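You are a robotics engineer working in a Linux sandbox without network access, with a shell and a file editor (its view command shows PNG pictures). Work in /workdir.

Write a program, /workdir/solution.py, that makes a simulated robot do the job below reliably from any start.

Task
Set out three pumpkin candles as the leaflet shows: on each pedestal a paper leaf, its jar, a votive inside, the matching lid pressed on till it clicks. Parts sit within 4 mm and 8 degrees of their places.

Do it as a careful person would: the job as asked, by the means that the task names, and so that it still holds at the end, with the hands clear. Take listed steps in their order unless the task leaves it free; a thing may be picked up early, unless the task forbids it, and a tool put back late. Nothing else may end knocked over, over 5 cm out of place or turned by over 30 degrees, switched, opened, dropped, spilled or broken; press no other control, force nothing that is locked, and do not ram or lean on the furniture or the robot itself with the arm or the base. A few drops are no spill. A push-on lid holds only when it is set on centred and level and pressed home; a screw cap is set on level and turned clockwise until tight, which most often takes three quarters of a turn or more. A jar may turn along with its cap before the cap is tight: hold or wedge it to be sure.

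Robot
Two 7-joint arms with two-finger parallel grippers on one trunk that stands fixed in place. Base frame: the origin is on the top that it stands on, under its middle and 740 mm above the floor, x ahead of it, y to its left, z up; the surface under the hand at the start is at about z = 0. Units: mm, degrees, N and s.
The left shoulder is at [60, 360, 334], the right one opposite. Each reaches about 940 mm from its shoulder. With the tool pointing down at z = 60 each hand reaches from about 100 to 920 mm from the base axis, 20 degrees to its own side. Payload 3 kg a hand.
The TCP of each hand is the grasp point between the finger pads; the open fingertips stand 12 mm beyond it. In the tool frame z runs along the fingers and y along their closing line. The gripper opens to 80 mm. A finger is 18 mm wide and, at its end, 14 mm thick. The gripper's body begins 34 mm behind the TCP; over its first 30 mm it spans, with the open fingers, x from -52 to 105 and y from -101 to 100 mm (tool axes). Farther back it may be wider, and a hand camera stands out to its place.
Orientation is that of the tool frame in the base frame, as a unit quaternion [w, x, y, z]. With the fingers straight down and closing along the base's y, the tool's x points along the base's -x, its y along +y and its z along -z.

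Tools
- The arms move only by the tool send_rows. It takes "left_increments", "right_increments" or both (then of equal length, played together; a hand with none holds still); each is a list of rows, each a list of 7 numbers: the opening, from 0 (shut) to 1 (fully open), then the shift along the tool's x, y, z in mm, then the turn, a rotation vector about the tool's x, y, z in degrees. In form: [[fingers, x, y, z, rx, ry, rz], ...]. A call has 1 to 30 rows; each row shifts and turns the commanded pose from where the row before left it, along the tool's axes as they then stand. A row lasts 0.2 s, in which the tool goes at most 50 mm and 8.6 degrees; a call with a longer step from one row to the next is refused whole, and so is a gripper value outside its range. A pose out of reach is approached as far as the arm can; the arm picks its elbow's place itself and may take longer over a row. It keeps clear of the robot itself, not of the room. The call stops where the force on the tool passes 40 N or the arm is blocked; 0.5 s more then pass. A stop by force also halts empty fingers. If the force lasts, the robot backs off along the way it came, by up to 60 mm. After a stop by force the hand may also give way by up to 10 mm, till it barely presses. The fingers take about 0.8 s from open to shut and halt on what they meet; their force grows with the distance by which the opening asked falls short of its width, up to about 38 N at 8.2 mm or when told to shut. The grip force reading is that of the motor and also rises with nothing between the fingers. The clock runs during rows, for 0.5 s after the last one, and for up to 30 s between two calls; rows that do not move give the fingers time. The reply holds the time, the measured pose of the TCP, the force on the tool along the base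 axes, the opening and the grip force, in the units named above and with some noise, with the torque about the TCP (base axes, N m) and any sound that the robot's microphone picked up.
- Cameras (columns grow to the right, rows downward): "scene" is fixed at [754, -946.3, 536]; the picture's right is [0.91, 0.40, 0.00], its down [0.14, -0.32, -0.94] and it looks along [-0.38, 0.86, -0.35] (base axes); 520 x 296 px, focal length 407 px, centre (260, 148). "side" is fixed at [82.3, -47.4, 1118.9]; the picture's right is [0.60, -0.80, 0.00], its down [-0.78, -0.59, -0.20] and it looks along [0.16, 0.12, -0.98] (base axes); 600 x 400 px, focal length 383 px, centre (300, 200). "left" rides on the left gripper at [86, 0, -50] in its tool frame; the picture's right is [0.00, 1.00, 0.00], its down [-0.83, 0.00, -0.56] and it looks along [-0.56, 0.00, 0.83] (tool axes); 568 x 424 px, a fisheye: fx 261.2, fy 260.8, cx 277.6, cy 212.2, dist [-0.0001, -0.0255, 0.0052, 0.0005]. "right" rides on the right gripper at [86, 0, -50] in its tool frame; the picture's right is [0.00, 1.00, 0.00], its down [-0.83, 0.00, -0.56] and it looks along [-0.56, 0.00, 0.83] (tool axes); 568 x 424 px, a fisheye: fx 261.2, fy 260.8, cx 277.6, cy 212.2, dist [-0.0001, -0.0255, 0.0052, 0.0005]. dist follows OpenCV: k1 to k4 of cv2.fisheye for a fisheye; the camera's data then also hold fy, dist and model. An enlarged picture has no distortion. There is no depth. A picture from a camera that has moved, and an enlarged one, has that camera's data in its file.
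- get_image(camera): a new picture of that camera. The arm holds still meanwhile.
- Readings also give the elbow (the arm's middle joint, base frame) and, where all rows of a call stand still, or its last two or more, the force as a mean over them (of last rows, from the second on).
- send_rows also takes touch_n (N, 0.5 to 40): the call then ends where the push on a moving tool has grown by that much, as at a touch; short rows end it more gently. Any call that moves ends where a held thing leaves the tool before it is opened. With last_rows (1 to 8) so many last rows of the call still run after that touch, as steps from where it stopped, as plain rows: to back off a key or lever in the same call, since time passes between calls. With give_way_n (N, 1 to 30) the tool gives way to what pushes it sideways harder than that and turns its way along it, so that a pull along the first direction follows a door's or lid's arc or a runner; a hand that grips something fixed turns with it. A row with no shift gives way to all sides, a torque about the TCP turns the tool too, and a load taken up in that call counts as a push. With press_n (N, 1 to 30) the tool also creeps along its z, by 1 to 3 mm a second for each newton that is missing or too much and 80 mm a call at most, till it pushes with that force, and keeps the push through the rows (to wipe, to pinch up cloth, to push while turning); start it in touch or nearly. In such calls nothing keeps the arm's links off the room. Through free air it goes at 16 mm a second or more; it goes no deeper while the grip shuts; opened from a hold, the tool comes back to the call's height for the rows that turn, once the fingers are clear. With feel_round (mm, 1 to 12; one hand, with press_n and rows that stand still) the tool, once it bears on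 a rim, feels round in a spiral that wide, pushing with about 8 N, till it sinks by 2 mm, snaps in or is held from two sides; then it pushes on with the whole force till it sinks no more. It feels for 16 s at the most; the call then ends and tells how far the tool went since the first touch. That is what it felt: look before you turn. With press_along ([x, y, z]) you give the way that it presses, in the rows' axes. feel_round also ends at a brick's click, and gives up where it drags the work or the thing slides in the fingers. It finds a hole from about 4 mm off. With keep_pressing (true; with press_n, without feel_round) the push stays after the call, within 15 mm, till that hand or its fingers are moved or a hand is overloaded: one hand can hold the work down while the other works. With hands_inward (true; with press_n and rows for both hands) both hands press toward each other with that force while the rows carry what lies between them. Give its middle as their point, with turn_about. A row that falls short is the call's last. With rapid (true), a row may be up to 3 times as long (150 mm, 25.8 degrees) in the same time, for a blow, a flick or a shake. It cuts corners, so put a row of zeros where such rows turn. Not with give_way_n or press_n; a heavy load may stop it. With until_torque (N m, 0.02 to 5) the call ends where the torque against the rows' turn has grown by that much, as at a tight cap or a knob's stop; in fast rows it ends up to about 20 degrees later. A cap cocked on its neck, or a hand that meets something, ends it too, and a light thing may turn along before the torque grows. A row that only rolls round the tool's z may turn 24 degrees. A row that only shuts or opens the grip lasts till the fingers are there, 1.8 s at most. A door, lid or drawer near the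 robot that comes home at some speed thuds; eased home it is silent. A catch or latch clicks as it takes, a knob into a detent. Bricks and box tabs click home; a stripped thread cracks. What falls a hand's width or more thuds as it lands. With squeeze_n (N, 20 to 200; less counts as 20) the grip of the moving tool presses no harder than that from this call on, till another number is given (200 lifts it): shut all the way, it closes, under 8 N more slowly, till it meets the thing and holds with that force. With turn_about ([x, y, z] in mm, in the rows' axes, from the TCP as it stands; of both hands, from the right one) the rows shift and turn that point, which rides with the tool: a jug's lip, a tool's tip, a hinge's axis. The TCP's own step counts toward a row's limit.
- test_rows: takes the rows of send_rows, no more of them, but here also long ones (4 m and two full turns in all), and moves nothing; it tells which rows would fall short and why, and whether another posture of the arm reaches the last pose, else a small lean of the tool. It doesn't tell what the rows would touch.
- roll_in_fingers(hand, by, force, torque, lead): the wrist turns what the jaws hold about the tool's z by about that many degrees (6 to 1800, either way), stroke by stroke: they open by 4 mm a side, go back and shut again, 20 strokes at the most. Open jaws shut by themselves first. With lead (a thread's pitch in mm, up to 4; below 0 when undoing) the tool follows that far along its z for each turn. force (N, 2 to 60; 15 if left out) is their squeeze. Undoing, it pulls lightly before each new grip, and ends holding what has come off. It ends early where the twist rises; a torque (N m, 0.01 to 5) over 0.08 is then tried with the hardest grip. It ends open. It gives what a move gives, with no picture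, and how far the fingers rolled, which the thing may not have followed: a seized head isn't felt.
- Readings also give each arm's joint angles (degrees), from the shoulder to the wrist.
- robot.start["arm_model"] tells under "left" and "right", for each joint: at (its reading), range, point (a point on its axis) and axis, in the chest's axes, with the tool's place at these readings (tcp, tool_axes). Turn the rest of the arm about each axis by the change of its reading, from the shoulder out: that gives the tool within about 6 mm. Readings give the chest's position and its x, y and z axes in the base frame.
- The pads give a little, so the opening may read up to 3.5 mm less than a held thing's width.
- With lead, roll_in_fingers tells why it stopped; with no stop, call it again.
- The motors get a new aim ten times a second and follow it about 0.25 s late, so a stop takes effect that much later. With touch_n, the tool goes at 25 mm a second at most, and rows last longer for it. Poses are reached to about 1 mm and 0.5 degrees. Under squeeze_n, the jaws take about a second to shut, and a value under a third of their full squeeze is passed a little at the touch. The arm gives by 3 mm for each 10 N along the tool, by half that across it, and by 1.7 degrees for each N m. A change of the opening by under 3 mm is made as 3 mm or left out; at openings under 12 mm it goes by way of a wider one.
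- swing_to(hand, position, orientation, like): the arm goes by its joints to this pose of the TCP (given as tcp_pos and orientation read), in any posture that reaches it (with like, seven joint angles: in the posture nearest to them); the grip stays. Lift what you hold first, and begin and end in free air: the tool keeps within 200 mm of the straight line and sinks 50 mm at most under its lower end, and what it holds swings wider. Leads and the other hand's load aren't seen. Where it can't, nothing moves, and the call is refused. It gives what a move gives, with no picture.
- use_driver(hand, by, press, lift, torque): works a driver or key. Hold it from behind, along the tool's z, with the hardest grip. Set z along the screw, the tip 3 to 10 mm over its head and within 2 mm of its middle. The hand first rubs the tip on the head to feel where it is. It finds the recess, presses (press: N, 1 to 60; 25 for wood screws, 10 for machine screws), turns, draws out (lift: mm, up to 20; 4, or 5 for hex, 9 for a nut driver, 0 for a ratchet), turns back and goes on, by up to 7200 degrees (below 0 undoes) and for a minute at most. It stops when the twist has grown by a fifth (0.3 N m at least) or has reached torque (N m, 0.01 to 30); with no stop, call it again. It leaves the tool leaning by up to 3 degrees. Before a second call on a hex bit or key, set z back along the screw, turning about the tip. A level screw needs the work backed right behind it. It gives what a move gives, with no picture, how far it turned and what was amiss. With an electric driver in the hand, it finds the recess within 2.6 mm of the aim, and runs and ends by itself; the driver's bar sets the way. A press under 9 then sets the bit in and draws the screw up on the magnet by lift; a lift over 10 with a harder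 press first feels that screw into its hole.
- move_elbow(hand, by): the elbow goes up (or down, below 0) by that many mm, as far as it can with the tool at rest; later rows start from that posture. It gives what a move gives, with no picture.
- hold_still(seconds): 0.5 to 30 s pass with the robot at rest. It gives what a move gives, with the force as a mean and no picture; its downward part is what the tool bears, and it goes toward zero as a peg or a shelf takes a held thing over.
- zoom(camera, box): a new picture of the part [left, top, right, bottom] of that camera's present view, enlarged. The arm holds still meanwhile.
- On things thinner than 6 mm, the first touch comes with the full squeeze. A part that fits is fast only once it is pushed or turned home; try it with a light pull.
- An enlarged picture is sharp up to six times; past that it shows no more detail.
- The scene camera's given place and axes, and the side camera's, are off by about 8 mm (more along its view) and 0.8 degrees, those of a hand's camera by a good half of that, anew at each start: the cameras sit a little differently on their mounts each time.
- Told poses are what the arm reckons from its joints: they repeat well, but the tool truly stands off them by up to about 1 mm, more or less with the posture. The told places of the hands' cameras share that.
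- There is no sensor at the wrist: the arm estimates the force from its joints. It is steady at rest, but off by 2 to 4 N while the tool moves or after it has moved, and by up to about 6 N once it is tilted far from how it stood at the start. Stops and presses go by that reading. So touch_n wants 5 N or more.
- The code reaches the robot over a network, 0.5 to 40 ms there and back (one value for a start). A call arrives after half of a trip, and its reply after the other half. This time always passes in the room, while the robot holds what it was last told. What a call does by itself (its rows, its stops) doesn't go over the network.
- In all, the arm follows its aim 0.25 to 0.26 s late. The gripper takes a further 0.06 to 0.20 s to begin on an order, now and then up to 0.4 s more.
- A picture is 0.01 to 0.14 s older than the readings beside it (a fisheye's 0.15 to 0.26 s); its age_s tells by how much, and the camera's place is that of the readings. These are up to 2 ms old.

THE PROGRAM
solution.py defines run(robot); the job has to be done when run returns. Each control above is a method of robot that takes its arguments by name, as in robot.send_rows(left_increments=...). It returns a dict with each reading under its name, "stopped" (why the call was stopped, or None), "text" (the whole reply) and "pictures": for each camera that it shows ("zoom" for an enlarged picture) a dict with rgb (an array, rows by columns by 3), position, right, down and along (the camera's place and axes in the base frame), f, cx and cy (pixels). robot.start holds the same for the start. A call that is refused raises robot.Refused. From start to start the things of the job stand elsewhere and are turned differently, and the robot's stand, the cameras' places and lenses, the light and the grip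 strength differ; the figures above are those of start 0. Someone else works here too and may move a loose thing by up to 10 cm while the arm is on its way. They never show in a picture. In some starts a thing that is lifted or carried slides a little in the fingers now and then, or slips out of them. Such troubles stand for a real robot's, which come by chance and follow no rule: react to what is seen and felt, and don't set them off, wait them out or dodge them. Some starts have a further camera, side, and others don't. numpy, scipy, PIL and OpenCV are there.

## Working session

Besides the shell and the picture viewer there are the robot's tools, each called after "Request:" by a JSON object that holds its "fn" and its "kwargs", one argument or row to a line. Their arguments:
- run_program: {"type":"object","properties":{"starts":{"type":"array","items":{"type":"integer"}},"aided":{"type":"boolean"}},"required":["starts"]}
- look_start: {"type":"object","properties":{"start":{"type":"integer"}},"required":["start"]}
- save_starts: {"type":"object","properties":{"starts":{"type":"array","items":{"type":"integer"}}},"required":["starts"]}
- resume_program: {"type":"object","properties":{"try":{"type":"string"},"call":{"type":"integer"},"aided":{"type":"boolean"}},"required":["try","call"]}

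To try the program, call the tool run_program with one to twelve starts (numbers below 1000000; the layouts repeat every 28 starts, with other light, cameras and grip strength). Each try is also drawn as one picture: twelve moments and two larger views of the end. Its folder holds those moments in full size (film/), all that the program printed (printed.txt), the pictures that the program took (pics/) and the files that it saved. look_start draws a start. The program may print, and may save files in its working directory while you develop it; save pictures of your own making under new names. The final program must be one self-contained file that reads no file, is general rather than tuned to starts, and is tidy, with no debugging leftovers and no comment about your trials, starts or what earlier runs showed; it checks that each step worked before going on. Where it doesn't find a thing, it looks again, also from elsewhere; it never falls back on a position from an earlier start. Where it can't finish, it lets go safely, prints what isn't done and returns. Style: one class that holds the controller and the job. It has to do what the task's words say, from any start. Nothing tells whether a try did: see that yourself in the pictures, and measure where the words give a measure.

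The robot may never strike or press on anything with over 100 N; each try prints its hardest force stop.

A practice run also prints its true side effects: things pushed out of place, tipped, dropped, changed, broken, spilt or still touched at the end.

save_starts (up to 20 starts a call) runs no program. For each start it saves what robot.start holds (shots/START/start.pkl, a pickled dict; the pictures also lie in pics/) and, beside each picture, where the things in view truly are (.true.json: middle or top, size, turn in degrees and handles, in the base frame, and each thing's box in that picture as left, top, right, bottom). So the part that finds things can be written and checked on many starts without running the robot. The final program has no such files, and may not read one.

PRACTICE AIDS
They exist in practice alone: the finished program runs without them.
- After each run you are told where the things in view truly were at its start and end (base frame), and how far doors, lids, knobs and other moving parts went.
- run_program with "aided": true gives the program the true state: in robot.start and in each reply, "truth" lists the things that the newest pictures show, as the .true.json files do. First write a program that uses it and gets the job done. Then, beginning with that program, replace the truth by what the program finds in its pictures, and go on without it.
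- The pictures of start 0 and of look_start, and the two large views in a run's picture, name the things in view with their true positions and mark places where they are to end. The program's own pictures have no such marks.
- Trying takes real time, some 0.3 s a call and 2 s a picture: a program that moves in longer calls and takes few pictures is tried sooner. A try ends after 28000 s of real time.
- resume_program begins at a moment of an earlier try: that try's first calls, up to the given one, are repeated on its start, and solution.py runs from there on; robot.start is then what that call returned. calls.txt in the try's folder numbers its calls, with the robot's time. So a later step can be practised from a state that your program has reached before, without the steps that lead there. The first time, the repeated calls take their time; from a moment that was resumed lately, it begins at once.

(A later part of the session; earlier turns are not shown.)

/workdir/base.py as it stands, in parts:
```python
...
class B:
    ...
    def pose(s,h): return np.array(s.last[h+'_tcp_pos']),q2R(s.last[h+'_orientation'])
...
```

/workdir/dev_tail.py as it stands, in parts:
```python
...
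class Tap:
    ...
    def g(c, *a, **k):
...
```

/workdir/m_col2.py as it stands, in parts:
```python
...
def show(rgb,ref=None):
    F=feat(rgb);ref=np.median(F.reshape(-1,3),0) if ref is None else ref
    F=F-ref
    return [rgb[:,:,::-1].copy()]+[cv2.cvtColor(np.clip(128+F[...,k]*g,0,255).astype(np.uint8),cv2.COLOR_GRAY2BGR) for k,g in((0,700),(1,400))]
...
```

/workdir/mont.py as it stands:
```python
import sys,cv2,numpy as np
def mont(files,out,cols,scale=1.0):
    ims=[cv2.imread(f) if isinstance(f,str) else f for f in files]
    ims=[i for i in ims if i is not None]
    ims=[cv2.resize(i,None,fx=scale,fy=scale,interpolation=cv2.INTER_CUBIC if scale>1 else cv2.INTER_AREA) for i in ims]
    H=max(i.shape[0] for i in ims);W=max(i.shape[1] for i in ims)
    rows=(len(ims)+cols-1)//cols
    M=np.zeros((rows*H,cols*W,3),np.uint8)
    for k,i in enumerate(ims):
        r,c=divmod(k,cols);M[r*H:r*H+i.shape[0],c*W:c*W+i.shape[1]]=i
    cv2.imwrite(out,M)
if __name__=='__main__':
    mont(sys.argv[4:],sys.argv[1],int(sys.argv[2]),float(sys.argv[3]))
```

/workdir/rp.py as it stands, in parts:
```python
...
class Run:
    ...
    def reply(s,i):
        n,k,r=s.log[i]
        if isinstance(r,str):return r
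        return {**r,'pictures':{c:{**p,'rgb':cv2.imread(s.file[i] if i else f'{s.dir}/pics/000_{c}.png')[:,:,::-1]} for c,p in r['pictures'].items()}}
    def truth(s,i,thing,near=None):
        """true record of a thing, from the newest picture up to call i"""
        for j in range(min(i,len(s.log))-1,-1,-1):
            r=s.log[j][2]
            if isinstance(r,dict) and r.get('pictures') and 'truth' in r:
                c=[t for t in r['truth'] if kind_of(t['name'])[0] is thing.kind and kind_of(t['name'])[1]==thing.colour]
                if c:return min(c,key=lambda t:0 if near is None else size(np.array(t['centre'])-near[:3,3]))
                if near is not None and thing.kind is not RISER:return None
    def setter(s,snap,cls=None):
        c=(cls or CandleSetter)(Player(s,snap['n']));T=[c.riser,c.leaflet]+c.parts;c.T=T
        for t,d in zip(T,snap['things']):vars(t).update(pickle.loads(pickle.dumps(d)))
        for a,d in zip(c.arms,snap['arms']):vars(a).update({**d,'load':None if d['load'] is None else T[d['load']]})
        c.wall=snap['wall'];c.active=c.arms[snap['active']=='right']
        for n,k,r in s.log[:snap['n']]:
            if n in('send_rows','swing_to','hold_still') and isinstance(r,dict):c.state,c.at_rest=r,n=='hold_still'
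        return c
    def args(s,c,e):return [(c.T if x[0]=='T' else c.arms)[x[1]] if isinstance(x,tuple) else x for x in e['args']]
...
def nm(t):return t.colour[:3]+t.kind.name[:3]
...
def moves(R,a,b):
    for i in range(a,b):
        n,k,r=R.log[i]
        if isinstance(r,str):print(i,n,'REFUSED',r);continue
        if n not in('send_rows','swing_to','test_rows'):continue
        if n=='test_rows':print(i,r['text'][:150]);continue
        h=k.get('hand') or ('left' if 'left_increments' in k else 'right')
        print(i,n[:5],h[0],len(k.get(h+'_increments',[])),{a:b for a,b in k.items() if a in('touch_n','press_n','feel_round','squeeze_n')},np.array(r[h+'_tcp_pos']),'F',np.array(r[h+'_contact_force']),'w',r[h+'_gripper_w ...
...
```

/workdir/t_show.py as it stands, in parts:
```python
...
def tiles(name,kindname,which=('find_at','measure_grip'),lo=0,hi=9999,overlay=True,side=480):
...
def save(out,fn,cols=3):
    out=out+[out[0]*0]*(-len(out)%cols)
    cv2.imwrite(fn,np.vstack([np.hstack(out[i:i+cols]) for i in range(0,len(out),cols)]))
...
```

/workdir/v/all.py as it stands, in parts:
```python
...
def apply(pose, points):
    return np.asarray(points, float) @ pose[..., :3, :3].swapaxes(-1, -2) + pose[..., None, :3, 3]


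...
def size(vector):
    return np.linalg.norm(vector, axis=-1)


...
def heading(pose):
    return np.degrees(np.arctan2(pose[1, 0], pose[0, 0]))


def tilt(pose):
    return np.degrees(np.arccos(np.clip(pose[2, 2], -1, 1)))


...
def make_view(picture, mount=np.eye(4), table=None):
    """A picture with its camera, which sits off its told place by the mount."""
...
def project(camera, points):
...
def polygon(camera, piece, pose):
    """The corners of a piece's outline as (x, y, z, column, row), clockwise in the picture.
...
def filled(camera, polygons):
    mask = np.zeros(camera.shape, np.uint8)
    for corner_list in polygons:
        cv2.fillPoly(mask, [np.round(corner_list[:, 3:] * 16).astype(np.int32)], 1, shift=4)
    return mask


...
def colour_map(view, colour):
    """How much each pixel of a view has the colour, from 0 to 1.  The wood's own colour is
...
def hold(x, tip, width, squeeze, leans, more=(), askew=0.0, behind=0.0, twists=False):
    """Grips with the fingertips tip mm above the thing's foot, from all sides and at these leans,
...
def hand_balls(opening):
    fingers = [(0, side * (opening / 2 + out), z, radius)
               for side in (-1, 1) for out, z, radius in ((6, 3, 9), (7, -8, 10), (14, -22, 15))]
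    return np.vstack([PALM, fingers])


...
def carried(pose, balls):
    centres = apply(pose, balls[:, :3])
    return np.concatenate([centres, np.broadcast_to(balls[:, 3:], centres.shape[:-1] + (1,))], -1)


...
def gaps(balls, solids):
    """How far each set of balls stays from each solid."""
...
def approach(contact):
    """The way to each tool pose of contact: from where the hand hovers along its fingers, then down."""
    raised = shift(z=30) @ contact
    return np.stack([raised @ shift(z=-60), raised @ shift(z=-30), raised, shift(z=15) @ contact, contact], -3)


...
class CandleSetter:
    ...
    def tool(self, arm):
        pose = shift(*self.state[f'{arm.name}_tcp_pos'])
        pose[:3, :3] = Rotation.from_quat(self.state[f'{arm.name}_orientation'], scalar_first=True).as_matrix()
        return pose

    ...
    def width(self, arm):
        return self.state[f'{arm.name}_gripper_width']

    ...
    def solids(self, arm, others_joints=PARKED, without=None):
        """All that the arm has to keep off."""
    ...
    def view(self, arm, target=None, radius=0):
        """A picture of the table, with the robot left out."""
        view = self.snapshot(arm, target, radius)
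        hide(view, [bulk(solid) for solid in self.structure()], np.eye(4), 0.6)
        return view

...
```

View /workdir/runs/015_start32/film.png

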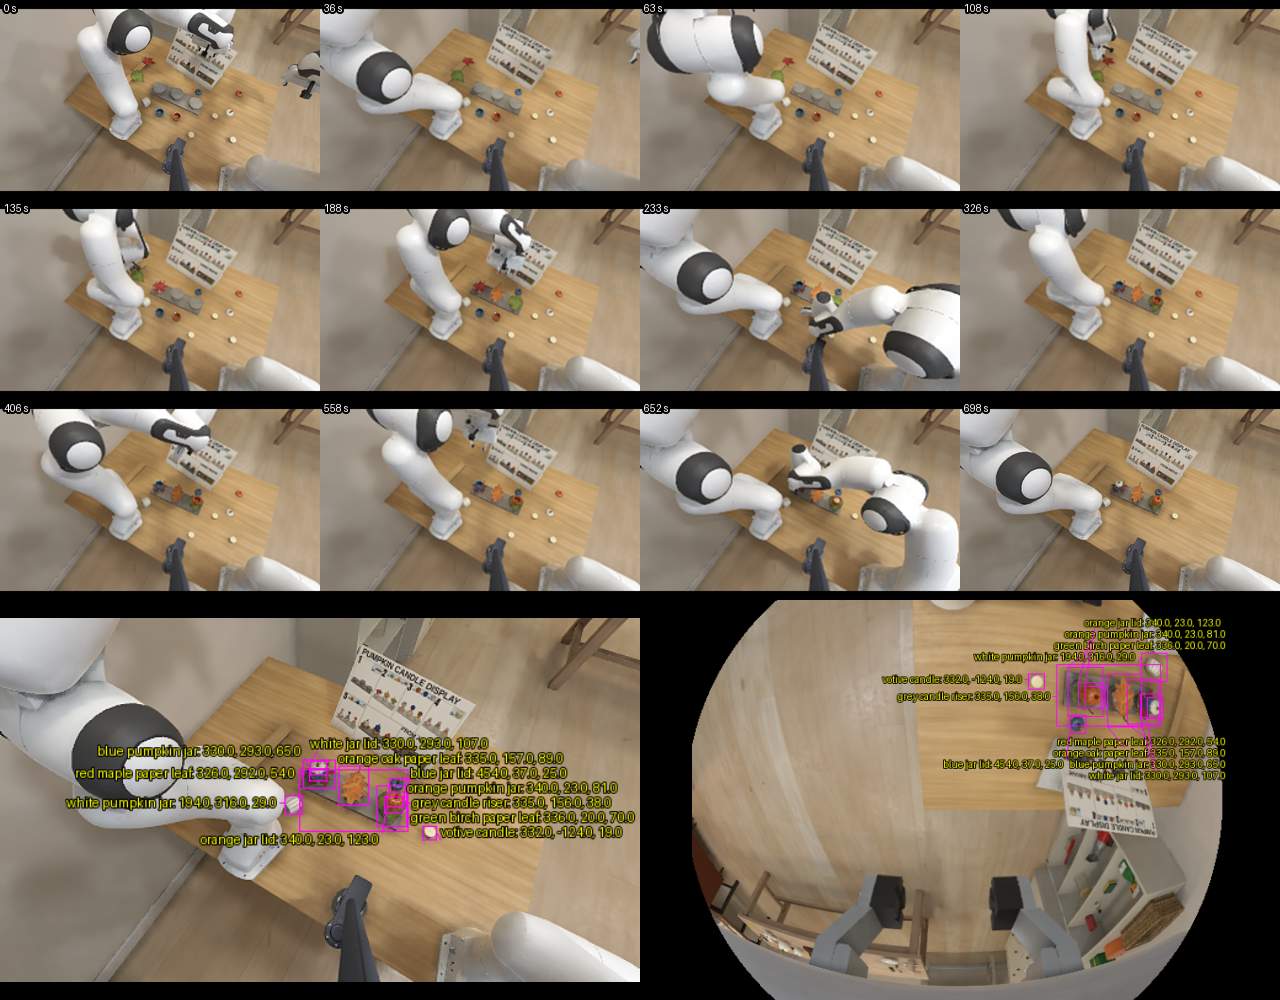

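```bash
cd /workdir; python rp.py 015_start32 0 130; cat lib.py; cat t_show.py
```

```text
  11 find_fixt   riser    2.3  0.9 -0.5 y  0.0 t  0/0  
  21 calibrate r riser   -0.7 -0.5 -0.5 y  0.2 t  0/0 [ 3.4  0.9  0.3  0.2 -0.  -0.3] 
  33 scan      r paljar -22.9-118.8 -5.0 y-14.7 t  0/86
  33 scan      r orajar  -1.2  0.9 -0.0 y -1.7 t  0/0
  33 scan      r palvot [ 239.3 -271.    -0. ]
  33 scan      r palvot [141.9 -38.7  -0. ]
  33 scan      r palvot [ 330.5 -124.1   -0. ]
  33 scan      r pallid  -1.6  0.0  0.0 y -0.5 t  0/0
  33 scan      r oralid  -1.2 -0.4 -0.0 y  1.4 t  0/0
  33 scan      r blulid  -1.4 -0.2 -0.0 y  2.8 t  0/0
  43 calibrate l riser   -0.3  0.1 -0.7 y  0.4 t  0/0 [-4.6  1.5  7.   0.8  0.2  0.1] 
  50 scan      l redlea  -0.2  1.4 -1.7 y -0.0 t  9/9
  50 scan      l grelea   0.4  3.4 -4.9 y  0.3 t  8/11
  50 scan      l oralea  -1.3  0.6 -1.3 y -0.5 t 14/14
--
  70 find_at   l redlea   0.0  0.6  0.3 y  0.0 t  9/9
  79 measure_g l redlea   0.5  0.2  0.4 y  0.3 t  0/0 | blind   0.7  0.1  0.3 y  0.5 t  0/0 
  80 see_riser l riser    0.3 -0.5 -0.7 y  0.4 t  0/0
  89 see_riser l riser    0.2 -0.9 -0.7 y  0.5 t  0/0
--
  90 find_at   l redlea  -0.3 -0.4 -0.1 y  0.4 t  0/0
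  94 find_at   l grelea   1.2  1.5 -1.6 y  0.1 t  9/11
 103 measure_g l grelea   0.8 -0.3  0.4 y  0.4 t  1/2 | blind   1.4  0.1 -1.5 y  0.5 t  0/2 
 104 see_riser l riser   -0.2 -0.1 -0.7 y  0.5 t  0/0
 113 see_riser l riser   -0.6  0.3 -0.7 y  0.4 t  0/0
--
 114 find_at   l grelea  -0.0 -0.2 -0.2 y  0.3 t  0/0
 120 find_at   l oralea   0.6  0.2  0.6 y -0.3 t 14/14
 130 measure_g l oralea   0.2 -0.5  0.6 y  0.1 t  0/0 | blind   0.5 -0.6  0.5 y  0.5 t  0/0 
import time,sys,glob,pickle,json
SRC=''.join(open(f'/workdir/src/{n}.py').read() for n in('a_head','b_vision','c_things','d_arm','e_job'))
exec(compile(SRC,'/workdir/v/all.py','exec'));open('/workdir/v/all.py','w').write(SRC)
np.set_printoptions(suppress=True,precision=1,linewidth=200)
from mont import mont
def kind_of(n):
    col={'white':'pale','votive':'pale','grey':'pale','candle':'pale'}.get(n.split()[0],n.split()[0]);w=n.split()[-1]
    if w=='rest':return None,None
    return {'jar':JAR,'lid':LID,'candle':VOTIVE,'riser':RISER,'leaflet':LEAFLET}.get(w) or {'red':MAPLE,'orange':OAK,'green':BIRCH}[col],col
def draw(rgb,v,kind,pose,im=None,col=(0,255,0)):
    im=rgb[:,:,::-1].copy() if im is None else im;cam=aimed(v,apply(pose,[kind.middle])[0],kind.reach*1.8,kind.reach/100)
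    for u in np.clip(project(v,contour(cam,kind,pose,5).points),-1e3,2e3):cv2.circle(im,(int(u[0]*16),int(u[1]*16)),14,col,-1,shift=4)
    return im
"""montage of find_at / measure_grip pictures with the fitted model"""
from rp import *
def tiles(name,kindname,which=('find_at','measure_grip'),lo=0,hi=9999,overlay=True,side=480):
    R=Run(name);out=[]
    for e in R.events:
        if e['name'] not in which or not lo<=e['after']['n']<=hi:continue
        c=R.setter(e['after']);a=R.args(c,e);arm=a[0];i=e['after']['n']-1
        p=a[1] if e['name']=='find_at' else arm.load
        if p is None or p.kind.name!=kindname:continue
        P=e.get('result') if e['name']=='find_at' else c.tool(arm)@inv(arm.grip)
        if P is None:P=a[2]
        pic=next(iter(R.reply(i)['pictures'].values()));v=make_view(pic,arm.mount)
        cam=aimed(v,apply(P,[p.kind.middle])[0],p.kind.reach*1.25,p.kind.reach*2.5/side)
        im=sample(v,np.ascontiguousarray(pic['rgb']),screen(cam))
        im=draw(im,cam,p.kind,P) if overlay else im[:,:,::-1].copy()
        cv2.putText(im,f"{i} {e['name'][:4]} {err(p,P,R.truth(i+1,p,P))}",(3,14),0,.45,(255,255,255),1)
        out.append(cv2.resize(im,(side,side)))
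    return out
def save(out,fn,cols=3):
    out=out+[out[0]*0]*(-len(out)%cols)
    cv2.imwrite(fn,np.vstack([np.hstack(out[i:i+cols]) for i in range(0,len(out),cols)]))
if __name__=='__main__':
    a=sys.argv;save(tiles(a[1],a[2],lo=int(a[3]),hi=int(a[4]),overlay=len(a)<6)[:9],'v/show.png')
```

```bash
cd /workdir; python rp.py 015_start47 0 900 | cut -c1-150
```

```text
  11 find_fixt   riser   -5.1 -1.0 -0.5 y  0.6 t  0/0  
  21 calibrate r riser   -1.0 -1.0 -0.6 y  0.3 t  0/0 [ 0.8 -5.9 -0.7  0.4  0.3  0. ] 
  32 scan      r paljar  -0.4 -3.7 -0.0 y -0.5 t  0/0
  32 scan      r palvot [ 415.  -192.1   -0. ]
  32 scan      r palvot [78.1 45.9 -0. ]
  32 scan      r palvot [413.7 -56.6  -0. ]
  32 scan      r pallid  -1.1 -3.7 -0.0 y  0.6 t  0/0
  32 scan      r oralid  -0.9 -5.0 -0.0 y  5.3 t  0/0
  32 scan      r blulid  -1.1 -4.1 -0.0 y  0.5 t  0/0
  43 calibrate l riser   -0.0 -0.1 -0.7 y  0.3 t  0/0 [-2.4  0.   0.6 -0.3  0.3 -0.1] 
     !! no grip reaches it
--
     !! no grip reaches it
--
     !! no grip reaches it
--
--
  52 scan      l redlea   0.2  0.5 -1.3 y -0.3 t 12/12
  52 scan      l grelea  -1.3  1.1 -5.5 y  0.0 t 10/11
  52 scan      l oralea  -1.5  0.4 -1.3 y  0.6 t  8/9
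  52 scan      l orajar  -0.2 -0.5 -0.0 y -0.2 t  0/0
  52 scan      l blujar  -0.4 -0.3 -0.0 y -0.6 t  0/0
  58 find_at   l redlea   0.5 -0.3  0.0 y -0.3 t 12/12
  69 measure_g l redlea   0.2  0.1  0.2 y  0.4 t  0/0 | blind   0.5  0.3  0.1 y  0.2 t  0/0 
  70 see_riser l riser   -0.5 -0.5 -0.7 y -0.2 t  0/0
  79 see_riser l riser   -0.4 -0.7 -0.7 y  0.1 t  0/0
  80 find_at   l redlea  -0.3 -0.7 -0.1 y  0.1 t  0/0
  87 find_at   r redlea  -1.1 -0.4 -0.1 y -0.0 t  0/0
 101 see_riser l riser   -0.4 -0.2 -0.7 y  0.0 t  0/0
 102 find_at   l redlea   0.7  0.1 -0.0 y  0.5 t  0/0
 109 find_at   r redlea  -0.3 -0.4  0.0 y  0.5 t  0/0
 123 see_riser l riser   -0.3 -0.1 -0.7 y  0.1 t  0/0
--
 124 find_at   l redlea   0.4  0.4  0.1 y  0.2 t  0/0
 128 find_at   l grelea  -0.1 -0.7 -1.0 y  0.1 t 11/11
 138 measure_g l grelea   0.6 -0.3 -0.6 y -0.3 t  0/1 | blind   0.4 -0.6 -1.3 y -0.0 t  0/1 
 139 see_riser l riser   -0.6 -0.4 -0.7 y  0.2 t  0/0
 148 see_riser l riser   -0.2 -0.2 -0.7 y  0.2 t  0/0
--
 149 find_at   l grelea   0.7 -1.1 -0.2 y  0.3 t  0/0
 155 find_at   l oralea  -0.3  0.1  0.7 y  0.3 t  8/9
--
     !! the way down is not clear
 160 find_at   l oralea  -0.2  0.2  0.5 y  0.2 t  8/9
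 173 measure_g l oralea  -0.4 -0.0 -0.4 y -0.2 t  8/8 | blind   0.7  0.1 -0.4 y -1.0 t  0/8 
--
 181 find_at   l oralea   0.8 -0.3 -0.0 y -0.1 t  0/0
 188 find_at   r oralea  -0.3  0.4  0.0 y -0.0 t  0/0
 198 measure_g r oralea  -0.8  0.1  3.8 y  0.3 t  0/3 | blind  -0.8  0.1  3.8 y  0.3 t  0/3 
 199 see_riser r riser   -2.5 -0.7 -0.7 y  0.2 t  0/0
 211 see_riser l riser   -0.0 -0.3 -0.7 y  0.3 t  0/0
--
 212 find_at   l oralea   0.1 -0.2 -0.2 y -0.1 t  0/0
 219 find_at   r paljar   0.4 -0.6 -0.0 y -0.5 t  0/0
 230 measure_g r paljar  -1.1 -0.0  0.6 y -0.8 t  0/0 | blind  -1.1 -0.0  0.3 y -0.7 t  0/0 
 231 see_riser r riser   -0.2 -1.5 -0.7 y  0.4 t  0/0
 241 see_riser r riser   -0.3 -2.0 -0.7 y  0.4 t  0/0
 242 find_at   r paljar  -0.4 -0.6 -0.2 y -0.7 t  0/0
--
 243 find_at   r redlea  -0.4 -0.6  0.1 y  0.4 t  0/0
 250 find_at   r orajar  -0.0  0.1 -0.1 y -1.8 t  0/0
--
     !! the way down is not clear
 260 find_at   l orajar   0.3 -0.0 -0.1 y -0.3 t  0/0
 274 measure_g l orajar   1.2  2.3  2.3 y  2.3 t  1/2 | blind   1.2  3.4  2.0 y  3.0 t  0/2 
 275 see_riser l riser    0.1 -0.1 -0.7 y  0.1 t  0/0
 285 see_riser l riser   -0.2 -0.4 -0.7 y  0.2 t  0/0
 286 find_at   l orajar   0.5  0.3 -0.2 y -1.0 t  0/0
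 287 find_at   l grelea   0.9 -0.9 -0.3 y  0.2 t  0/0
 294 find_at   r orajar   0.0  0.1 -0.3 y -1.7 t  0/0
 305 see_riser r riser   -0.5 -0.3 -0.7 y  0.2 t  0/0
 306 find_at   r orajar  -0.6 -0.7 -0.3 y -2.3 t  0/0
--
 307 find_at   r grelea   0.3 -0.4 -0.3 y  0.3 t  0/0
 314 find_at   r blujar  -0.7 -0.3 -0.1 y  0.1 t  0/0
--
     !! the hand met something on its way down
 322 find_at   r blujar  -0.9 -0.1 -0.1 y -0.6 t  0/0
 332 measure_g r blujar  -1.1 -0.2  0.4 y -0.5 t  0/0 | blind  -1.2 -0.3 -0.6 y -0.8 t  0/0 
 333 see_riser r riser   -0.7 -0.1 -0.7 y  0.2 t  0/0
 344 see_riser l riser   -0.2 -0.3 -0.7 y  0.2 t  0/0
 345 find_at   l blujar   0.0 -0.1 -0.3 y -0.6 t  0/0
--
 346 find_at   l oralea   0.1 -0.2 -0.2 y -0.1 t  0/0
 352 find_at   r palvot  -1.1  0.6 -0.2 y  0.0 t  0/0
 363 measure_g r palvot   0.0 -0.3  0.7 y  0.0 t  0/0 | blind  -0.1 -0.3  0.0 y  0.0 t  0/0 
 364 find_at   r paljar   0.5  0.3 -0.2 y -1.2 t  0/0
 376 see_riser l riser   -0.2 -0.4 -0.7 y  0.2 t  0/0
     !! no grip reaches it
--
     !! no grip reaches it
--
     !! no grip reaches it
--
--
 377 find_at   l palvot   0.1 -0.6 -0.2 y  0.0 t  0/0
 384 find_at   r palvot  -0.9 -0.1 -0.2 y  0.0 t  0/0
     !! it slipped out of the fingers
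--
 403 scan      l palvot [425.1 -56.7  -0. ]
 409 find_at   r palvot  -0.9  0.4 -0.1 y  0.0 t  0/0
 418 measure_g r palvot  -0.6 -0.2  0.7 y  0.0 t  1/0 | blind   0.0 -0.7  0.4 y  0.0 t  0/0 
 419 find_at   r blujar  -0.4 -0.2 -0.3 y -1.0 t  0/0
 429 see_riser r riser   -0.3 -0.3 -0.7 y  0.4 t  0/0
     !! no grip reaches it
--
     !! no grip reaches it
--
     !! no grip reaches it
--
     !! no grip reaches it
--
     !! no grip reaches it
--
     !! no grip reaches it
--
     !! no grip reaches it
--
     !! no grip reaches it
--
     !! no grip reaches it
--
     !! no grip reaches it
--
     !! no grip reaches it
--
--
 430 find_at   r palvot   0.0 -1.3 -0.2 y  0.0 t  0/0
 437 find_at   l pallid   0.3  0.6  0.0 y -0.4 t  0/0
 446 measure_g l pallid   0.2  0.1  0.2 y -0.9 t  0/0 | blind   0.1  0.3 -0.1 y -0.8 t  0/0 
--
 454 find_at   l pallid  -0.3 -0.3  0.1 y -1.1 t  0/0
 461 find_at   r pallid  -0.2 -0.6  0.3 y -0.7 t  0/0
 473 measure_g r pallid  -2.2  1.2 -2.2 y-11.6 t  0/8 | blind  -2.2  1.2 -2.2 y-11.6 t  0/8 
 474 find_at   r paljar  -1.2 -0.1 -0.2 y -0.7 t  0/0
 488 see_riser l riser   -0.2 -0.4 -0.7 y  0.2 t  0/0
--
 489 find_at   l pallid  -0.0  0.2 -1.1 y -1.0 t  0/0
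     !! it did not click
 496 find_at   r pallid  -3.8  2.4 -1.1 y  6.1 t  0/0
 505 measure_g r pallid  -3.8  3.8 -2.7 y -0.6 t  0/8 | blind  -3.8  3.8 -2.7 y -0.6 t  0/8 
     !! it is not held as it should be
 506 measure_g r pallid  -3.8  3.8 -2.7 y -0.6 t  0/8 | blind  -3.8  3.8 -2.7 y -0.6 t  0/8 
 507 find_at   r paljar  -1.0 -0.0 -0.0 y -0.9 t  0/0
 521 see_riser l riser   -0.2 -0.9 -0.7 y  0.2 t  0/0
--
 522 find_at   l pallid   0.0 -0.8 -1.2 y -0.2 t  0/0
     !! it did not click
 527 find_at   l blulid   0.2 -0.7 -0.2 y -0.6 t  0/0
 537 measure_g l blulid  -0.5 -1.8 -2.8 y-16.1 t  0/8 | blind  -0.5 -1.8 -2.8 y-16.1 t  0/8 
--
 545 find_at   l blulid   0.2 -0.4 -0.2 y -0.7 t  0/0
 552 find_at   r blulid   0.1 -0.4 -0.2 y -0.4 t  0/0
     !! it slipped out of the fingers
--
 562 scan      r blulid   0.5 -1.6 -0.1 y  1.2 t  0/0
 566 find_at   r blulid   0.2 -0.8 -0.1 y -0.7 t  0/0
 577 measure_g r blulid  -0.7 -2.0 -0.5 y -3.4 t  1/0 | blind  -0.8 -0.5 -1.0 y -1.1 t  0/0 
 578 find_at   r blujar  -1.0 -1.0 -0.3 y -0.2 t  0/0
 591 see_riser l riser   -0.3 -0.3 -0.7 y  0.3 t  0/0
 592 find_at   l blulid   0.4 -0.3 -0.2 y -0.3 t  0/0
--
 593 find_at   l oralea   0.0  0.2 -0.2 y -0.1 t  0/0
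 598 find_at   l pallid  -0.6 -1.0 -1.0 y -0.1 t  0/0
 607 measure_g l pallid   0.1  0.2 -3.0 y 11.1 t  0/7 | blind   0.1  0.2 -3.0 y 11.1 t  0/7 
 608 find_at   l paljar   0.1  0.3 -0.0 y -1.4 t  0/0
 619 see_riser l riser   -0.1 -0.8 -0.7 y  0.1 t  0/0
--
 620 find_at   l pallid   0.4  0.1 -1.1 y -0.6 t  0/0
     !! it did not click
 624 find_at   l pallid  -0.1  0.0 -1.0 y -0.1 t  0/0
 634 measure_g l pallid  -0.8 -1.4 -6.7 y 11.0 t  7/7 | blind   0.3 -0.1 -3.0 y 13.1 t  0/7 
 635 find_at   l paljar  -0.5  0.1 -0.0 y -1.2 t  0/0
 647 see_riser l riser   -0.4 -0.5 -0.7 y  0.2 t  0/0
 648 find_at   l pallid   0.0 -0.4 -0.2 y -0.5 t  0/0
 649 find_at   l redlea  -0.4 -0.6  0.2 y  0.3 t  0/0
 653 find_at   l pallid   0.3 -0.2 -0.0 y  0.2 t  0/0
 664 see_riser l riser   -0.3 -0.4 -0.7 y  0.1 t  0/0
 665 find_at   l pallid   0.2  0.2 -0.0 y -0.4 t  0/0
 666 find_at   l redlea  -0.1 -0.6  0.2 y  0.2 t  0/0
 670 find_at   l pallid  -0.1  0.3  0.0 y -0.1 t  0/0
 681 see_riser l riser   -0.3 -0.2 -0.7 y  0.2 t  0/0
 682 find_at   l pallid  -0.2  0.7  0.1 y -0.1 t  0/0
 683 find_at   l redlea  -0.2 -0.4  0.2 y  0.2 t  0/0
 687 find_at   l pallid   0.4  0.6  0.2 y -0.3 t  0/0
 698 see_riser l riser   -0.1 -0.3 -0.7 y  0.1 t  0/0
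 699 find_at   l pallid   0.2  0.4  0.2 y -1.0 t  1/0
 700 find_at   l redlea   0.1 -0.5  0.3 y  0.2 t  0/0
```

```bash
cd /workdir; cat > t_lidgrip.py <<'EOF'
"""true in-hand pose of lids against the planned grip"""
from rp import *
rows=[]
for d in sorted(glob.glob('runs/01[0-9]_*')):
    try:R=Run(d)
    except Exception as x:continue
    for e in R.events:
        if e['name']!='measure_grip':continue
        ai=e['args'][0][1];a=e['before']['arms'][ai]
        if a['load'] is None or a['load']<11:continue
        c=R.setter(e['before']);arm=c.arms[ai];p=arm.load;g=a['grip'];P=c.tool(arm)@inv(g);t=R.truth(e['after']['n'],p,P)
        if t is None:continue
        yaw=np.degrees(np.arctan2(-g[0,1],g[1,1]))%360;lean=np.degrees(np.arccos(-g[2,2]))
        dl=inv(P)[:3,:3]@(np.array(t['centre'])-apply(P,[(0,0,25)])[0]);dy=(t['yaw']-heading(P)+180)%360-180
        rows.append((round(yaw)%180,f"{d[5:]:13s}{e['after']['n']:4d} yaw {yaw:4.0f} lean {lean:3.0f} z {g[2,3]:4.1f} w {c.width(arm):4.1f}  twist {dy:6.1f} tilt {t['tilt']:4.1f} (P {tilt(P):.0f}) d {dl}"))
rows.sort(key=lambda r:r[0])
n=0
for y,s in rows:
    if y%180>3 and y%180<177:print(s)
    else:
        n+=1
        if n%6==0:print(s)
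EOF
python t_lidgrip.py
```

```text
013_start66   369 yaw  180 lean   0 z 36.5 w  8.4  twist    1.0 tilt  1.0 (P 0) d [0.1 0.1 0.2]
013_start79   487 yaw  360 lean  30 z 39.1 w  8.6  twist    1.1 tilt  0.0 (P 0) d [ 1.7 -0.8  0.5]
014_start106  575 yaw  180 lean  15 z 38.6 w  8.3  twist    0.5 tilt  0.0 (P 0) d [-1.1 -0.4 -0. ]
014_start88   277 yaw    0 lean  15 z 38.1 w  8.6  twist    1.7 tilt  0.0 (P 0) d [2.3 0.1 0.2]
014_start93   372 yaw  180 lean   0 z 36.8 w  8.5  twist    1.2 tilt  0.0 (P 0) d [-0.9  0.3  0.8]
015_start32   490 yaw  180 lean   0 z 36.1 w  8.7  twist    0.4 tilt  1.0 (P 0) d [-0.6  1.1  1.1]
015_start47   577 yaw    0 lean  30 z 40.0 w  8.6  twist    1.0 tilt  0.0 (P 0) d [-0.3  0.9  0.9]
015_start52   392 yaw  360 lean  30 z 39.9 w  8.6  twist    0.7 tilt  0.0 (P 0) d [-0.6  0.4  0.1]
011_start0    554 yaw  198 lean  15 z 39.9 w  8.4  twist    5.6 tilt  4.0 (P 0) d [-0.8 -0.5  1.3]
013_start79   435 yaw  198 lean  30 z 40.4 w  8.5  twist    5.9 tilt  4.0 (P 0) d [ 0.8 -0.5  1.1]
014_start99   486 yaw   18 lean  15 z 38.8 w  8.4  twist   10.6 tilt  3.0 (P 0) d [2.5 0.9 1. ]
013_start75   615 yaw  216 lean  30 z 40.5 w  8.6  twist   16.0 tilt  7.0 (P 0) d [-0.4 -0.6  2.1]
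014_start103  736 yaw  216 lean  30 z 40.2 w  8.5  twist   20.2 tilt  7.0 (P 0) d [-1.9 -1.8  2.2]
015_start47   473 yaw   36 lean  45 z 40.3 w  8.8  twist   11.5 tilt  8.0 (P 0) d [1.5 1.9 1.9]
015_start47   505 yaw  216 lean  45 z 40.1 w  8.8  twist    0.6 tilt  8.0 (P 0) d [4.2 3.7 2.5]
015_start47   506 yaw  216 lean  45 z 40.1 w  8.8  twist    0.6 tilt  8.0 (P 0) d [4.  3.6 2.7]
015_start47   537 yaw  216 lean  30 z 40.8 w  8.6  twist   16.1 tilt  8.0 (P 0) d [1.3 1.2 3.2]
015_start108  324 yaw  306 lean  33 z 41.4 w  9.5  twist   -9.8 tilt 12.0 (P 0) d [ 0.4 -0.5  2.8]
015_start52   312 yaw  306 lean  33 z 40.6 w  9.4  twist  -11.9 tilt 12.0 (P 0) d [ 0.9 -0.9  1.9]
013_start66   346 yaw  144 lean  58 z 38.9 w  8.4  twist  -18.9 tilt  6.0 (P 0) d [ 2.4 -1.6  2.9]
015_start47   607 yaw  144 lean  74 z 36.3 w  8.6  twist  -11.1 tilt  7.0 (P 0) d [ 0.  -0.3  3. ]
015_start47   634 yaw  144 lean  58 z 39.4 w  8.6  twist  -13.0 tilt  7.0 (P 0) d [-0.  -0.3  2.9]
014_start108  374 yaw  342 lean  15 z 39.0 w  8.7  twist   -3.1 tilt  5.0 (P 0) d [1.5 0.5 1.8]
```

```bash
cd /workdir; python - <<'EOF'
from rp import *
R=Run('015_start32')
out=[]
for i in range(22,34):
    if i in R.file:
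        im=cv2.imread(R.file[i]);out.append(cv2.resize(im,(400,300)));cv2.putText(out[-1],str(i),(5,20),0,.7,(0,255,255),2)
from t_show import save
save(out,'v/show.png',3)
print(len(out))
EOF
```

```text
9
```

View /workdir/v/show.png

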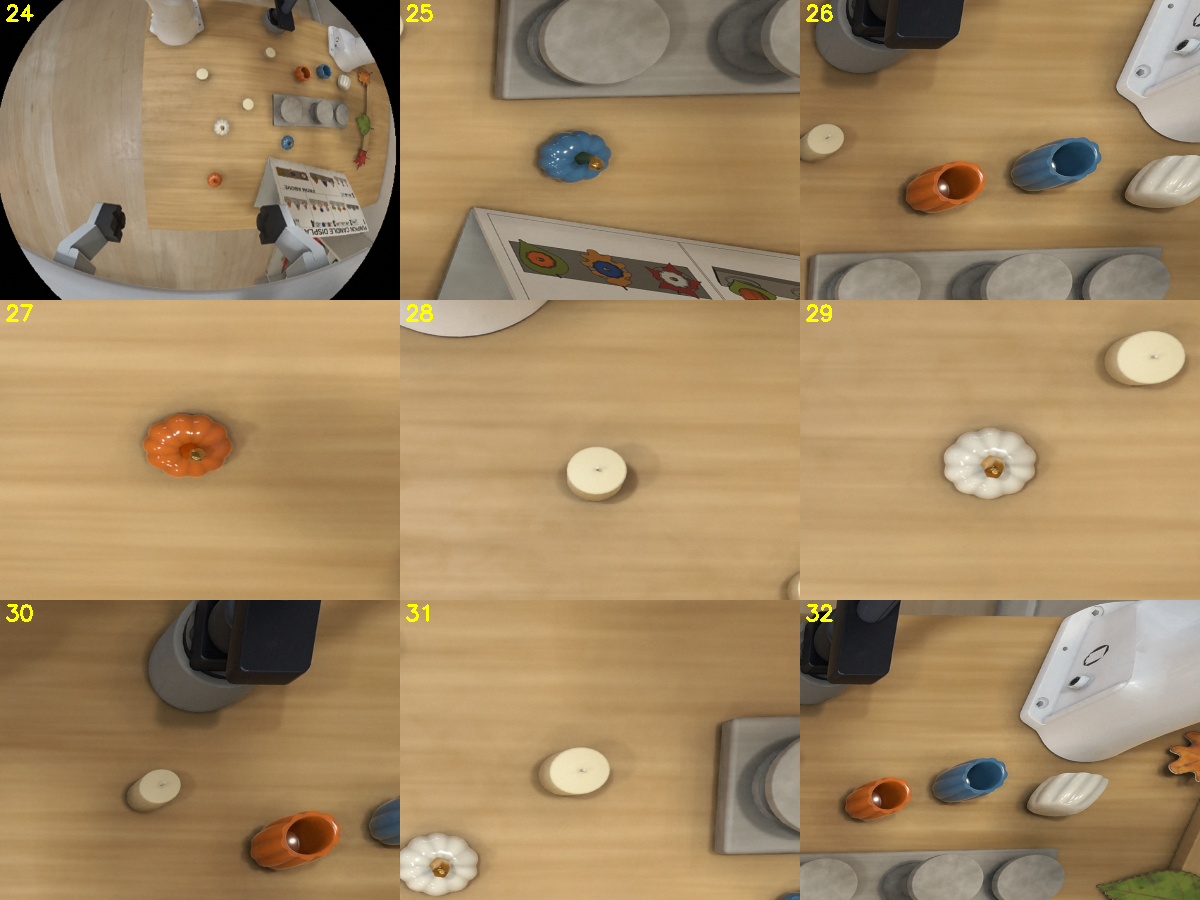

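```bash
cd /workdir; cat ed.py; cat > t_scan.py <<'EOF'
"""replay scans: quality and colour share of every candidate, against the truth"""
from rp import *
import lib
rec=lib.recognise;OUT=[]
def share(view,colour,f):
    mask=filled(view,[polygon(view,p,f.pose) for p in sum(f.kind.layers,[])])*view.open
    return (colour_map(view,colour)*mask).sum()/(mask.sum()+1)
for d in sorted(sum((glob.glob(f'runs/{a}*') for a in sys.argv[1:]),[])):
    R=Run(d)
    for e in R.events:
        if e['name']!='scan':continue
        for t,(b,a) in enumerate(zip(e['before']['things'],e['after']['things'])):
            if b['pose'] is None and a['pose'] is not None:
                c=R.setter(e['after']);p=c.T[t];arm=c.arms[e['args'][0][1]];best=None
                for i in range(e['before']['n'],e['after']['n']):
                    if i in R.file:
                        pic=next(iter(R.reply(i)['pictures'].values()));v=make_view(pic,arm.mount,arm.table)
                        u=size(project(v,p.pose[:3,3]+[0,0,20])-np.array(v.shape[::-1])/2)/v.shape[0]+(v.dist is not None)
                        if best is None or u<best[0]:best=(u,v)
                v=best[1];s={k:share(v,k,p) for k in('red','green','blue','orange','pale','wood')}
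                print(d[5:],nm(p),f"{s[p.colour]:.2f}",max((round(float(x),2),k) for k,x in s.items() if k!=p.colour))
EOF
python t_scan.py 013 014 015 > v/scan.txt; sort -k3 -n v/scan.txt | head -30; wc -l v/scan.txt
```

```text
class Ed:
    def __init__(s,n):s.p=f'/workdir/src/{n}.py';s.s=open(s.p).read()
    def __enter__(s):return s
    def __exit__(s,t,*a):
        if t is None:open(s.p,'w').write(s.s)
    def __call__(s,a,b):
        assert s.s.count(a)>=1,a
        s.s=s.s.replace(a,b,1)
    def span(s,a,b,new):
        i=s.s.index(a);j=s.s.index(b,i);s.s=s.s[:i]+new+s.s[j:]
015_start32 paljar 0.18 (0.8, 'blue')
013_start75 blujar 0.52 (0.45, 'pale')
014_start103 blujar 0.52 (0.44, 'pale')
015_start47 blujar 0.52 (0.45, 'pale')
015_start47 palvot 0.63 (0.37, 'wood')
013_start75 palvot 0.64 (0.36, 'wood')
014_start103 palvot 0.69 (0.31, 'wood')
014_start108 palvot 0.69 (0.31, 'wood')
014_start99 palvot 0.69 (0.31, 'wood')
015_start108 palvot 0.69 (0.31, 'wood')
015_start47 palvot 0.69 (0.31, 'wood')
015_start52 palvot 0.69 (0.31, 'wood')
013_start60 blujar 0.70 (0.26, 'pale')
014_start85 blujar 0.70 (0.27, 'pale')
014_start93 palvot 0.70 (0.3, 'wood')
014_start108 palvot 0.71 (0.29, 'wood')
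014_start85 palvot 0.71 (0.29, 'wood')
014_start88 palvot 0.71 (0.29, 'wood')
015_start108 palvot 0.71 (0.29, 'wood')
015_start52 palvot 0.71 (0.29, 'wood')
014_start89 palvot 0.72 (0.28, 'wood')
014_start93 palvot 0.72 (0.28, 'wood')
015_start32 palvot 0.72 (0.28, 'wood')
015_start43 palvot 0.72 (0.28, 'wood')
013_start60 blulid 0.73 (0.18, 'pale')
015_start50 palvot 0.73 (0.27, 'wood')
013_start66 palvot 0.74 (0.26, 'wood')
013_start60 palvot 0.75 (0.25, 'wood')
014_start106 blujar 0.75 (0.24, 'pale')
014_start99 blujar 0.75 (0.23, 'pale')
227 v/scan.txt
```

```bash
cd /workdir; grep -v wood v/scan.txt | awk '{print $2,$3,$4,$5}' | sort | awk '{k=$1" "$4; if(!(k in n)||$2<lo[k])lo[k]=$2; v=substr($3,2)+0; if(v>hi[k])hi[k]=v; n[k]++} END{for(k in n)print k,n[k],"own min",lo[k],"other max",hi[k]}' | sort
python - <<'EOF'
from rp import *
R=Run('015_start32')
for e in R.events:
    if e['name']=='seek' and 'error' in e:print(e['before']['n'],e['after']['n'],e['error'])
moves(R,44,62)
R=Run('015_start47');moves(R,308,322)
EOF
```

```text
blujar 'pale') 18 own min 0.52 other max 0.45
blulid 'pale') 20 own min 0.73 other max 0.18
paljar 'blue') 1 own min 0.18 other max 0.8
pallid 'orange') 3 own min 0.83 other max 0.09
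redlea 'orange') 19 own min 0.87 other max 0.09
50 65 no clear route
44 swing l 0 {} [438.7 295.8 518.5] F [2.3 2.3 0.6] w 80.1  
50 swing l 0 {} [318.6 570.6 498.2] F [ 3.5  0.8 -0.9] w 80.1  
51 swing l 0 {} [ 68.3 646.  464. ] F [3.7 0.  0.5] w 80.1  
52 swing l 0 {} [-59.6 687.6 264.7] F [0.9 0.4 1.8] w 80.1  
55 swing l 0 {} [ 90.  625.4 346.4] F [4.4 1.8 1.2] w 80.1  
56 swing l 0 {} [502.6 580.2 329.9] F [ 1.7  1.9 -0.8] w 80.1  
57 swing l 0 {} [555.1 691.6 356.7] F [ 1.7  0.2 -0.6] w 80.1  
60 swing l 0 {} [655.8 319.  354.6] F [2.7 2.4 0.6] w 80.1  
61 swing l 0 {} [504.  -38.9 355.9] F [4.  0.6 1.6] w 80.1  
308 swing r 0 {} [199.7 104.9 356.1] F [-0.8  1.1 -0.5] w 80.1  
309 swing r 0 {} [271.3 225.8 299.1] F [-1.5  0.2 -0.4] w 80.1  
310 swing r 0 {} [363.4 300.6 172.1] F [-0.5  0.   0. ] w 80.1  
311 swing r 0 {} [363.9 300.4 121.9] F [-1.1  0.9 -0.3] w 80.1  
314 every row is in reach
315 send_ r 4 {'touch_n': 12} [363.2 300.4  62. ] F [-0.5 -0.4 -0.2] w 80.1  
316 send_ r 2 {'touch_n': 8} [363.1 300.5  54.1] F [-1.9 -0.1 -0.8] w 80.1 stopped in row 2 (right hand): the force on the tool changed by as much as was asked; the commanded pose now lies on the row's line, as far along as the tool got 
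317 send_ r 4 {} [364.4 301.  121.8] F [-2.   0.1 -0.5] w 80.1  
318 send_ r 1 {} [364.4 301.1 121.6] F [-2.   0.2  0. ] w 80.1  
319 swing r 0 {} [363.3 300.5 122.1] F [-1.3  0.  -0.6] w 80.1  
```

```bash
cd /workdir; python - <<'EOF'
from rp import *
R=Run('015_start47')
for e in R.events:
    if e['name']=='descend' and 'error' in e:
        c=R.setter(e['before']);a=R.args(c,e);arm,part,contact=a[:3]
        S=c.solids(arm,without=part);g=gaps(carried(approach(contact),hand_balls(part.kind.hold.opening)),S).min(0)
        k=g.argsort()[:3];print(e['after']['n'],e['error'],nm(part),contact[:3,3],contact[:3,1],contact[:3,2],[(g[i].round(1),S[i].frame[:3,3]) for i in k])
        for i in range(e['before']['n'],e['after']['n']):
            if R.log[i][0]=='test_rows':print('    ',R.log[i][2]['text'][:300])
for n in('015_start50','015_start43'):
  R=Run(n)
  for e in R.events:
    if e['name']=='descend' and 'error' in e:
        c=R.setter(e['before']);a=R.args(c,e);arm,part,contact=a[:3]
        S=c.solids(arm,without=part);g=gaps(carried(approach(contact),hand_balls(part.kind.hold.opening)),S).min(0)
        k=g.argsort()[:3];print(e['after']['n'],e['error'],nm(part),contact[:3,3],contact[:3,1],contact[:3,2],[(g[i].round(1),S[i].frame[:3,3]) for i in k])
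        for i in range(e['before']['n'],e['after']['n']):
            if R.log[i][0]=='test_rows':print('    ',R.log[i][2]['text'][:300])
R=Run('015_start47');print(R.log[316][2]['text'])
EOF
python rp.py 015_start50 0 130 | grep -B3 -A8 '!!'; python rp.py 015_start108 0 430 | grep -B3 -A6 '!!'
```

```text
156 the way down is not clear oralea [ 38.9 527.8  24.3] [-0.4 -0.9 -0.1] [ 0.7 -0.3 -0.6] [(np.float64(11.3), array([-19. , 359.9,   7. ])), (np.float64(11.7), array([   0.,    0., -250.])), (np.float64(15.4), array([-20. , 359.9,  47. ]))]
     left hand would fall short: row 3, 5 (row 3: the arm would meet the robot's body; short by 11.0 mm and 0.0 degrees; no clear posture reaches the last pose from here; it does with the tool turned by [-7.0, -13.0, -1.0] degrees about the base axes)
251 the way down is not clear orajar [ 62.  208.1  34.8] [ 0.9 -0.4 -0. ] [ 0.2  0.5 -0.9] [(np.float64(14.5), array([ 60. , 289.9, 334. ])), (np.float64(20.5), array([ 60. , 359.9, 214. ])), (np.float64(23.2), array([   0.,    0., -250.]))]
     right hand would fall short: row 5, 6 (row 5: the arm would meet the robot's body; short by 13.0 mm and 0.0 degrees; no clear posture reaches the last pose from here; it does with the tool turned by [13.0, 4.0, 5.0] degrees about the base axes)
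318 the hand met something on its way down blujar [363.3 300.7  31.9] [-1.   0.2 -0. ] [-0. -0. -1.] [(np.float64(14.5), array([227. , 242.5,  75.3])), (np.float64(14.6), array([260.9, 362.1,  54.7])), (np.float64(17.4), array([607.6, 209.7,  90.3]))]
     every row is in reach
209 the way down is not clear orajar [109.5 221.   34.8] [0.7 0.8 0. ] [-0.4  0.3 -0.9] [(np.float64(10.2), array([108.2,  94.3,  24. ])), (np.float64(18.9), array([ 59.9, 290.1, 334.1])), (np.float64(19.5), array([ 59.9, 360.1, 214.1]))]
     right hand would fall short: row 4, 5 (row 4: the arm would meet the robot's body; short by 12.0 mm and 0.0 degrees; no clear posture reaches the last pose from here; it does with the tool turned by [10.0, 11.0, 0.0] degrees about the base axes)
174 the way down is not clear paljar [ 47.6 205.6  34.9] [ 1.  -0.1  0. ] [ 0.1  0.5 -0.9] [(np.float64(17.5), array([ 60.2, 359.9, 214.1])), (np.float64(19.4), array([ 60.2, 289.9, 334.1])), (np.float64(21.9), array([-19.8, 359.9,  47.1]))]
     right hand would fall short: row 4, 5 (row 4: the arm would meet the robot's body; short by 12.0 mm and 0.0 degrees; no clear posture reaches the last pose from here; it does with the tool turned by [12.0, 8.0, 5.0] degrees about the base axes)
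time_s: 407.5
left_tcp_pos: [347.5, 359.2, 669.7]
left_orientation: [0.001, -0.001, 1.0, 0.0]
left_contact_force: [-3.2, 0.4, 0.5]
left_ft_torque: [-0.02, -0.37, -0.1]
left_gripper_width: 80.1
left_grasp_force: 0.0
left_joint angles: [0.0, -35.1, 0.1, 100.2, 0.0, 114.8, 0.2]
left_elbow: [-54.1, 359.8, 640.0]
right_tcp_pos: [363.1, 300.5, 54.1]
right_orientation: [0.003, -0.624, 0.781, -0.001]
right_contact_force: [-1.9, -0.1, -0.8]
right_ft_torque: [0.07, -0.07, -0.19]
right_gripper_width: 80.1
right_grasp_force: 0.1
right_joint angles: [62.6, 52.4, 3.5, 80.6, -4.1, 46.9, -9.7]
right_elbow: [194.1, -90.9, 462.2]
right joints allow a turn about the tool's z of: [150.0, -220.0]
chest position: [-0.0, -0.1, 334.0]
chest axes: [[1.0, 0.0, 0.0], [0.0, 1.0, 0.0], [0.0, 0.0, 1.0]]
stopped in row 2 (right hand): the force on the tool changed by as much as was asked; the commanded pose now lies on the row's line, as far along as the tool got
 104 find_at   l grelea   0.3 -0.0 -0.2 y -0.1 t  0/0
 111 find_at   l oralea  -0.0  1.1  0.6 y -0.1 t 15/15
 119 find_at   l oralea None
     !! the orange leaf is not where it was
--
 125 scan      l oralea   0.4  0.5  0.5 y  0.3 t 13/13
 129 find_at   l oralea   0.7  1.0  1.3 y  0.5 t 13/13
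 239 find_at   r palvot  -0.6  0.6 -0.0 y  0.0 t  0/0
 243 find_at   r palvot   0.2  0.3 -0.1 y  0.0 t  0/0
--
     !! the fingers did not close on it
 254 find_at   r palvot None
     !! the votive for the orange jar is not where it was
--
 258 scan      r palvot [208.2  29.8  -0. ]
 262 find_at   r palvot   0.3  0.7 -0.1 y  0.0 t  0/0
 271 measure_g r palvot   0.5  1.2 -0.0 y  0.0 t  0/0 | blind   0.4  0.9 -0.3 y  0.0 t  0/0 
 272 find_at   r orajar  -0.3  0.6 -0.1 y  0.6 t  0/0
 281 see_riser r riser   -0.5 -0.1 -0.6 y  0.2 t  0/0
```

```bash
cd /workdir; python - <<'EOF'
from rp import *
from t_show import *
R=Run('015_start50');moves(R,105,135)
save(tiles('015_start50','leaf',lo=105,hi=140),'v/show.png')
EOF
```

```text
105 swing l 0 {} [412.9 155.4 121.1] F [ 0.2 -1.5  1. ] w 31.5  
106 swing l 0 {} [383.7 333.8 131. ] F [ 2.3 -0.9 -0.1] w 31.5  
107 swing l 0 {} [349.1 441.  196.7] F [ 2.8 -0.3 -2.1] w 31.5  
108 swing l 0 {} [211.2 536.1 119. ] F [ 1.1  1.4 -0.7] w 31.5  
111 every row is in reach
112 send_ l 3 {'touch_n': 12} [200.4 517.3  63.7] F [2.1 0.9 0.7] w 31.5  
113 send_ l 2 {'touch_n': 8} [200.  516.9  40.2] F [0.3 0.5 1.4] w 31.5  
114 send_ l 8 {'touch_n': 6} [199.9 516.6  20.8] F [0.5 0.  0.5] w 31.5 stopped in row 8 (left hand): the force on the tool changed by as much as was asked; the commanded pose now lies on the row's line, as far along as the tool got 
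115 send_ l 13 {'press_n': 7} [245.6 555.8  19.6] F [-2.1 -1.7  4.2] w 30.9  
116 send_ l 5 {} [257.8 574.1 102.9] F [-0.3  0.6  0. ] w 31.5  
119 swing l 0 {} [472.  501.  157.9] F [-0.2  0.9 -0.2] w 31.5  
120 swing l 0 {} [366.6 482.2 190.2] F [ 0.7  1.3 -0.2] w 31.5  
121 swing l 0 {} [275.  520.1 261.3] F [ 1.7 -0.2  0.4] w 31.5  
125 send_ l 1 {} [275.4 519.9 261.2] F [ 1.8 -0.2  0.6] w 31.5  
126 swing l 0 {} [188.2 470.2 101.3] F [ 2.4 -0.9  1. ] w 31.5  
129 every row is in reach
130 send_ l 3 {'touch_n': 12} [156.5 429.5  72.8] F [1.5 0.4 0.1] w 31.5  
131 send_ l 2 {'touch_n': 8} [156.7 428.6  49.2] F [ 2.4 -0.4 -0.9] w 31.5  
132 send_ l 2 {'touch_n': 8} [156.8 428.5  42.5] F [1.6 0.2 0.4] w 31.5  
133 send_ l 1 {'squeeze_n': 20} [156.8 428.6  42.5] F [ 2.  -0.7  0. ] w 3.3  
134 send_ l 5 {} [187.9 470.8 102.6] F [ 1.6  0.4 -1.1] w 3.3  
```

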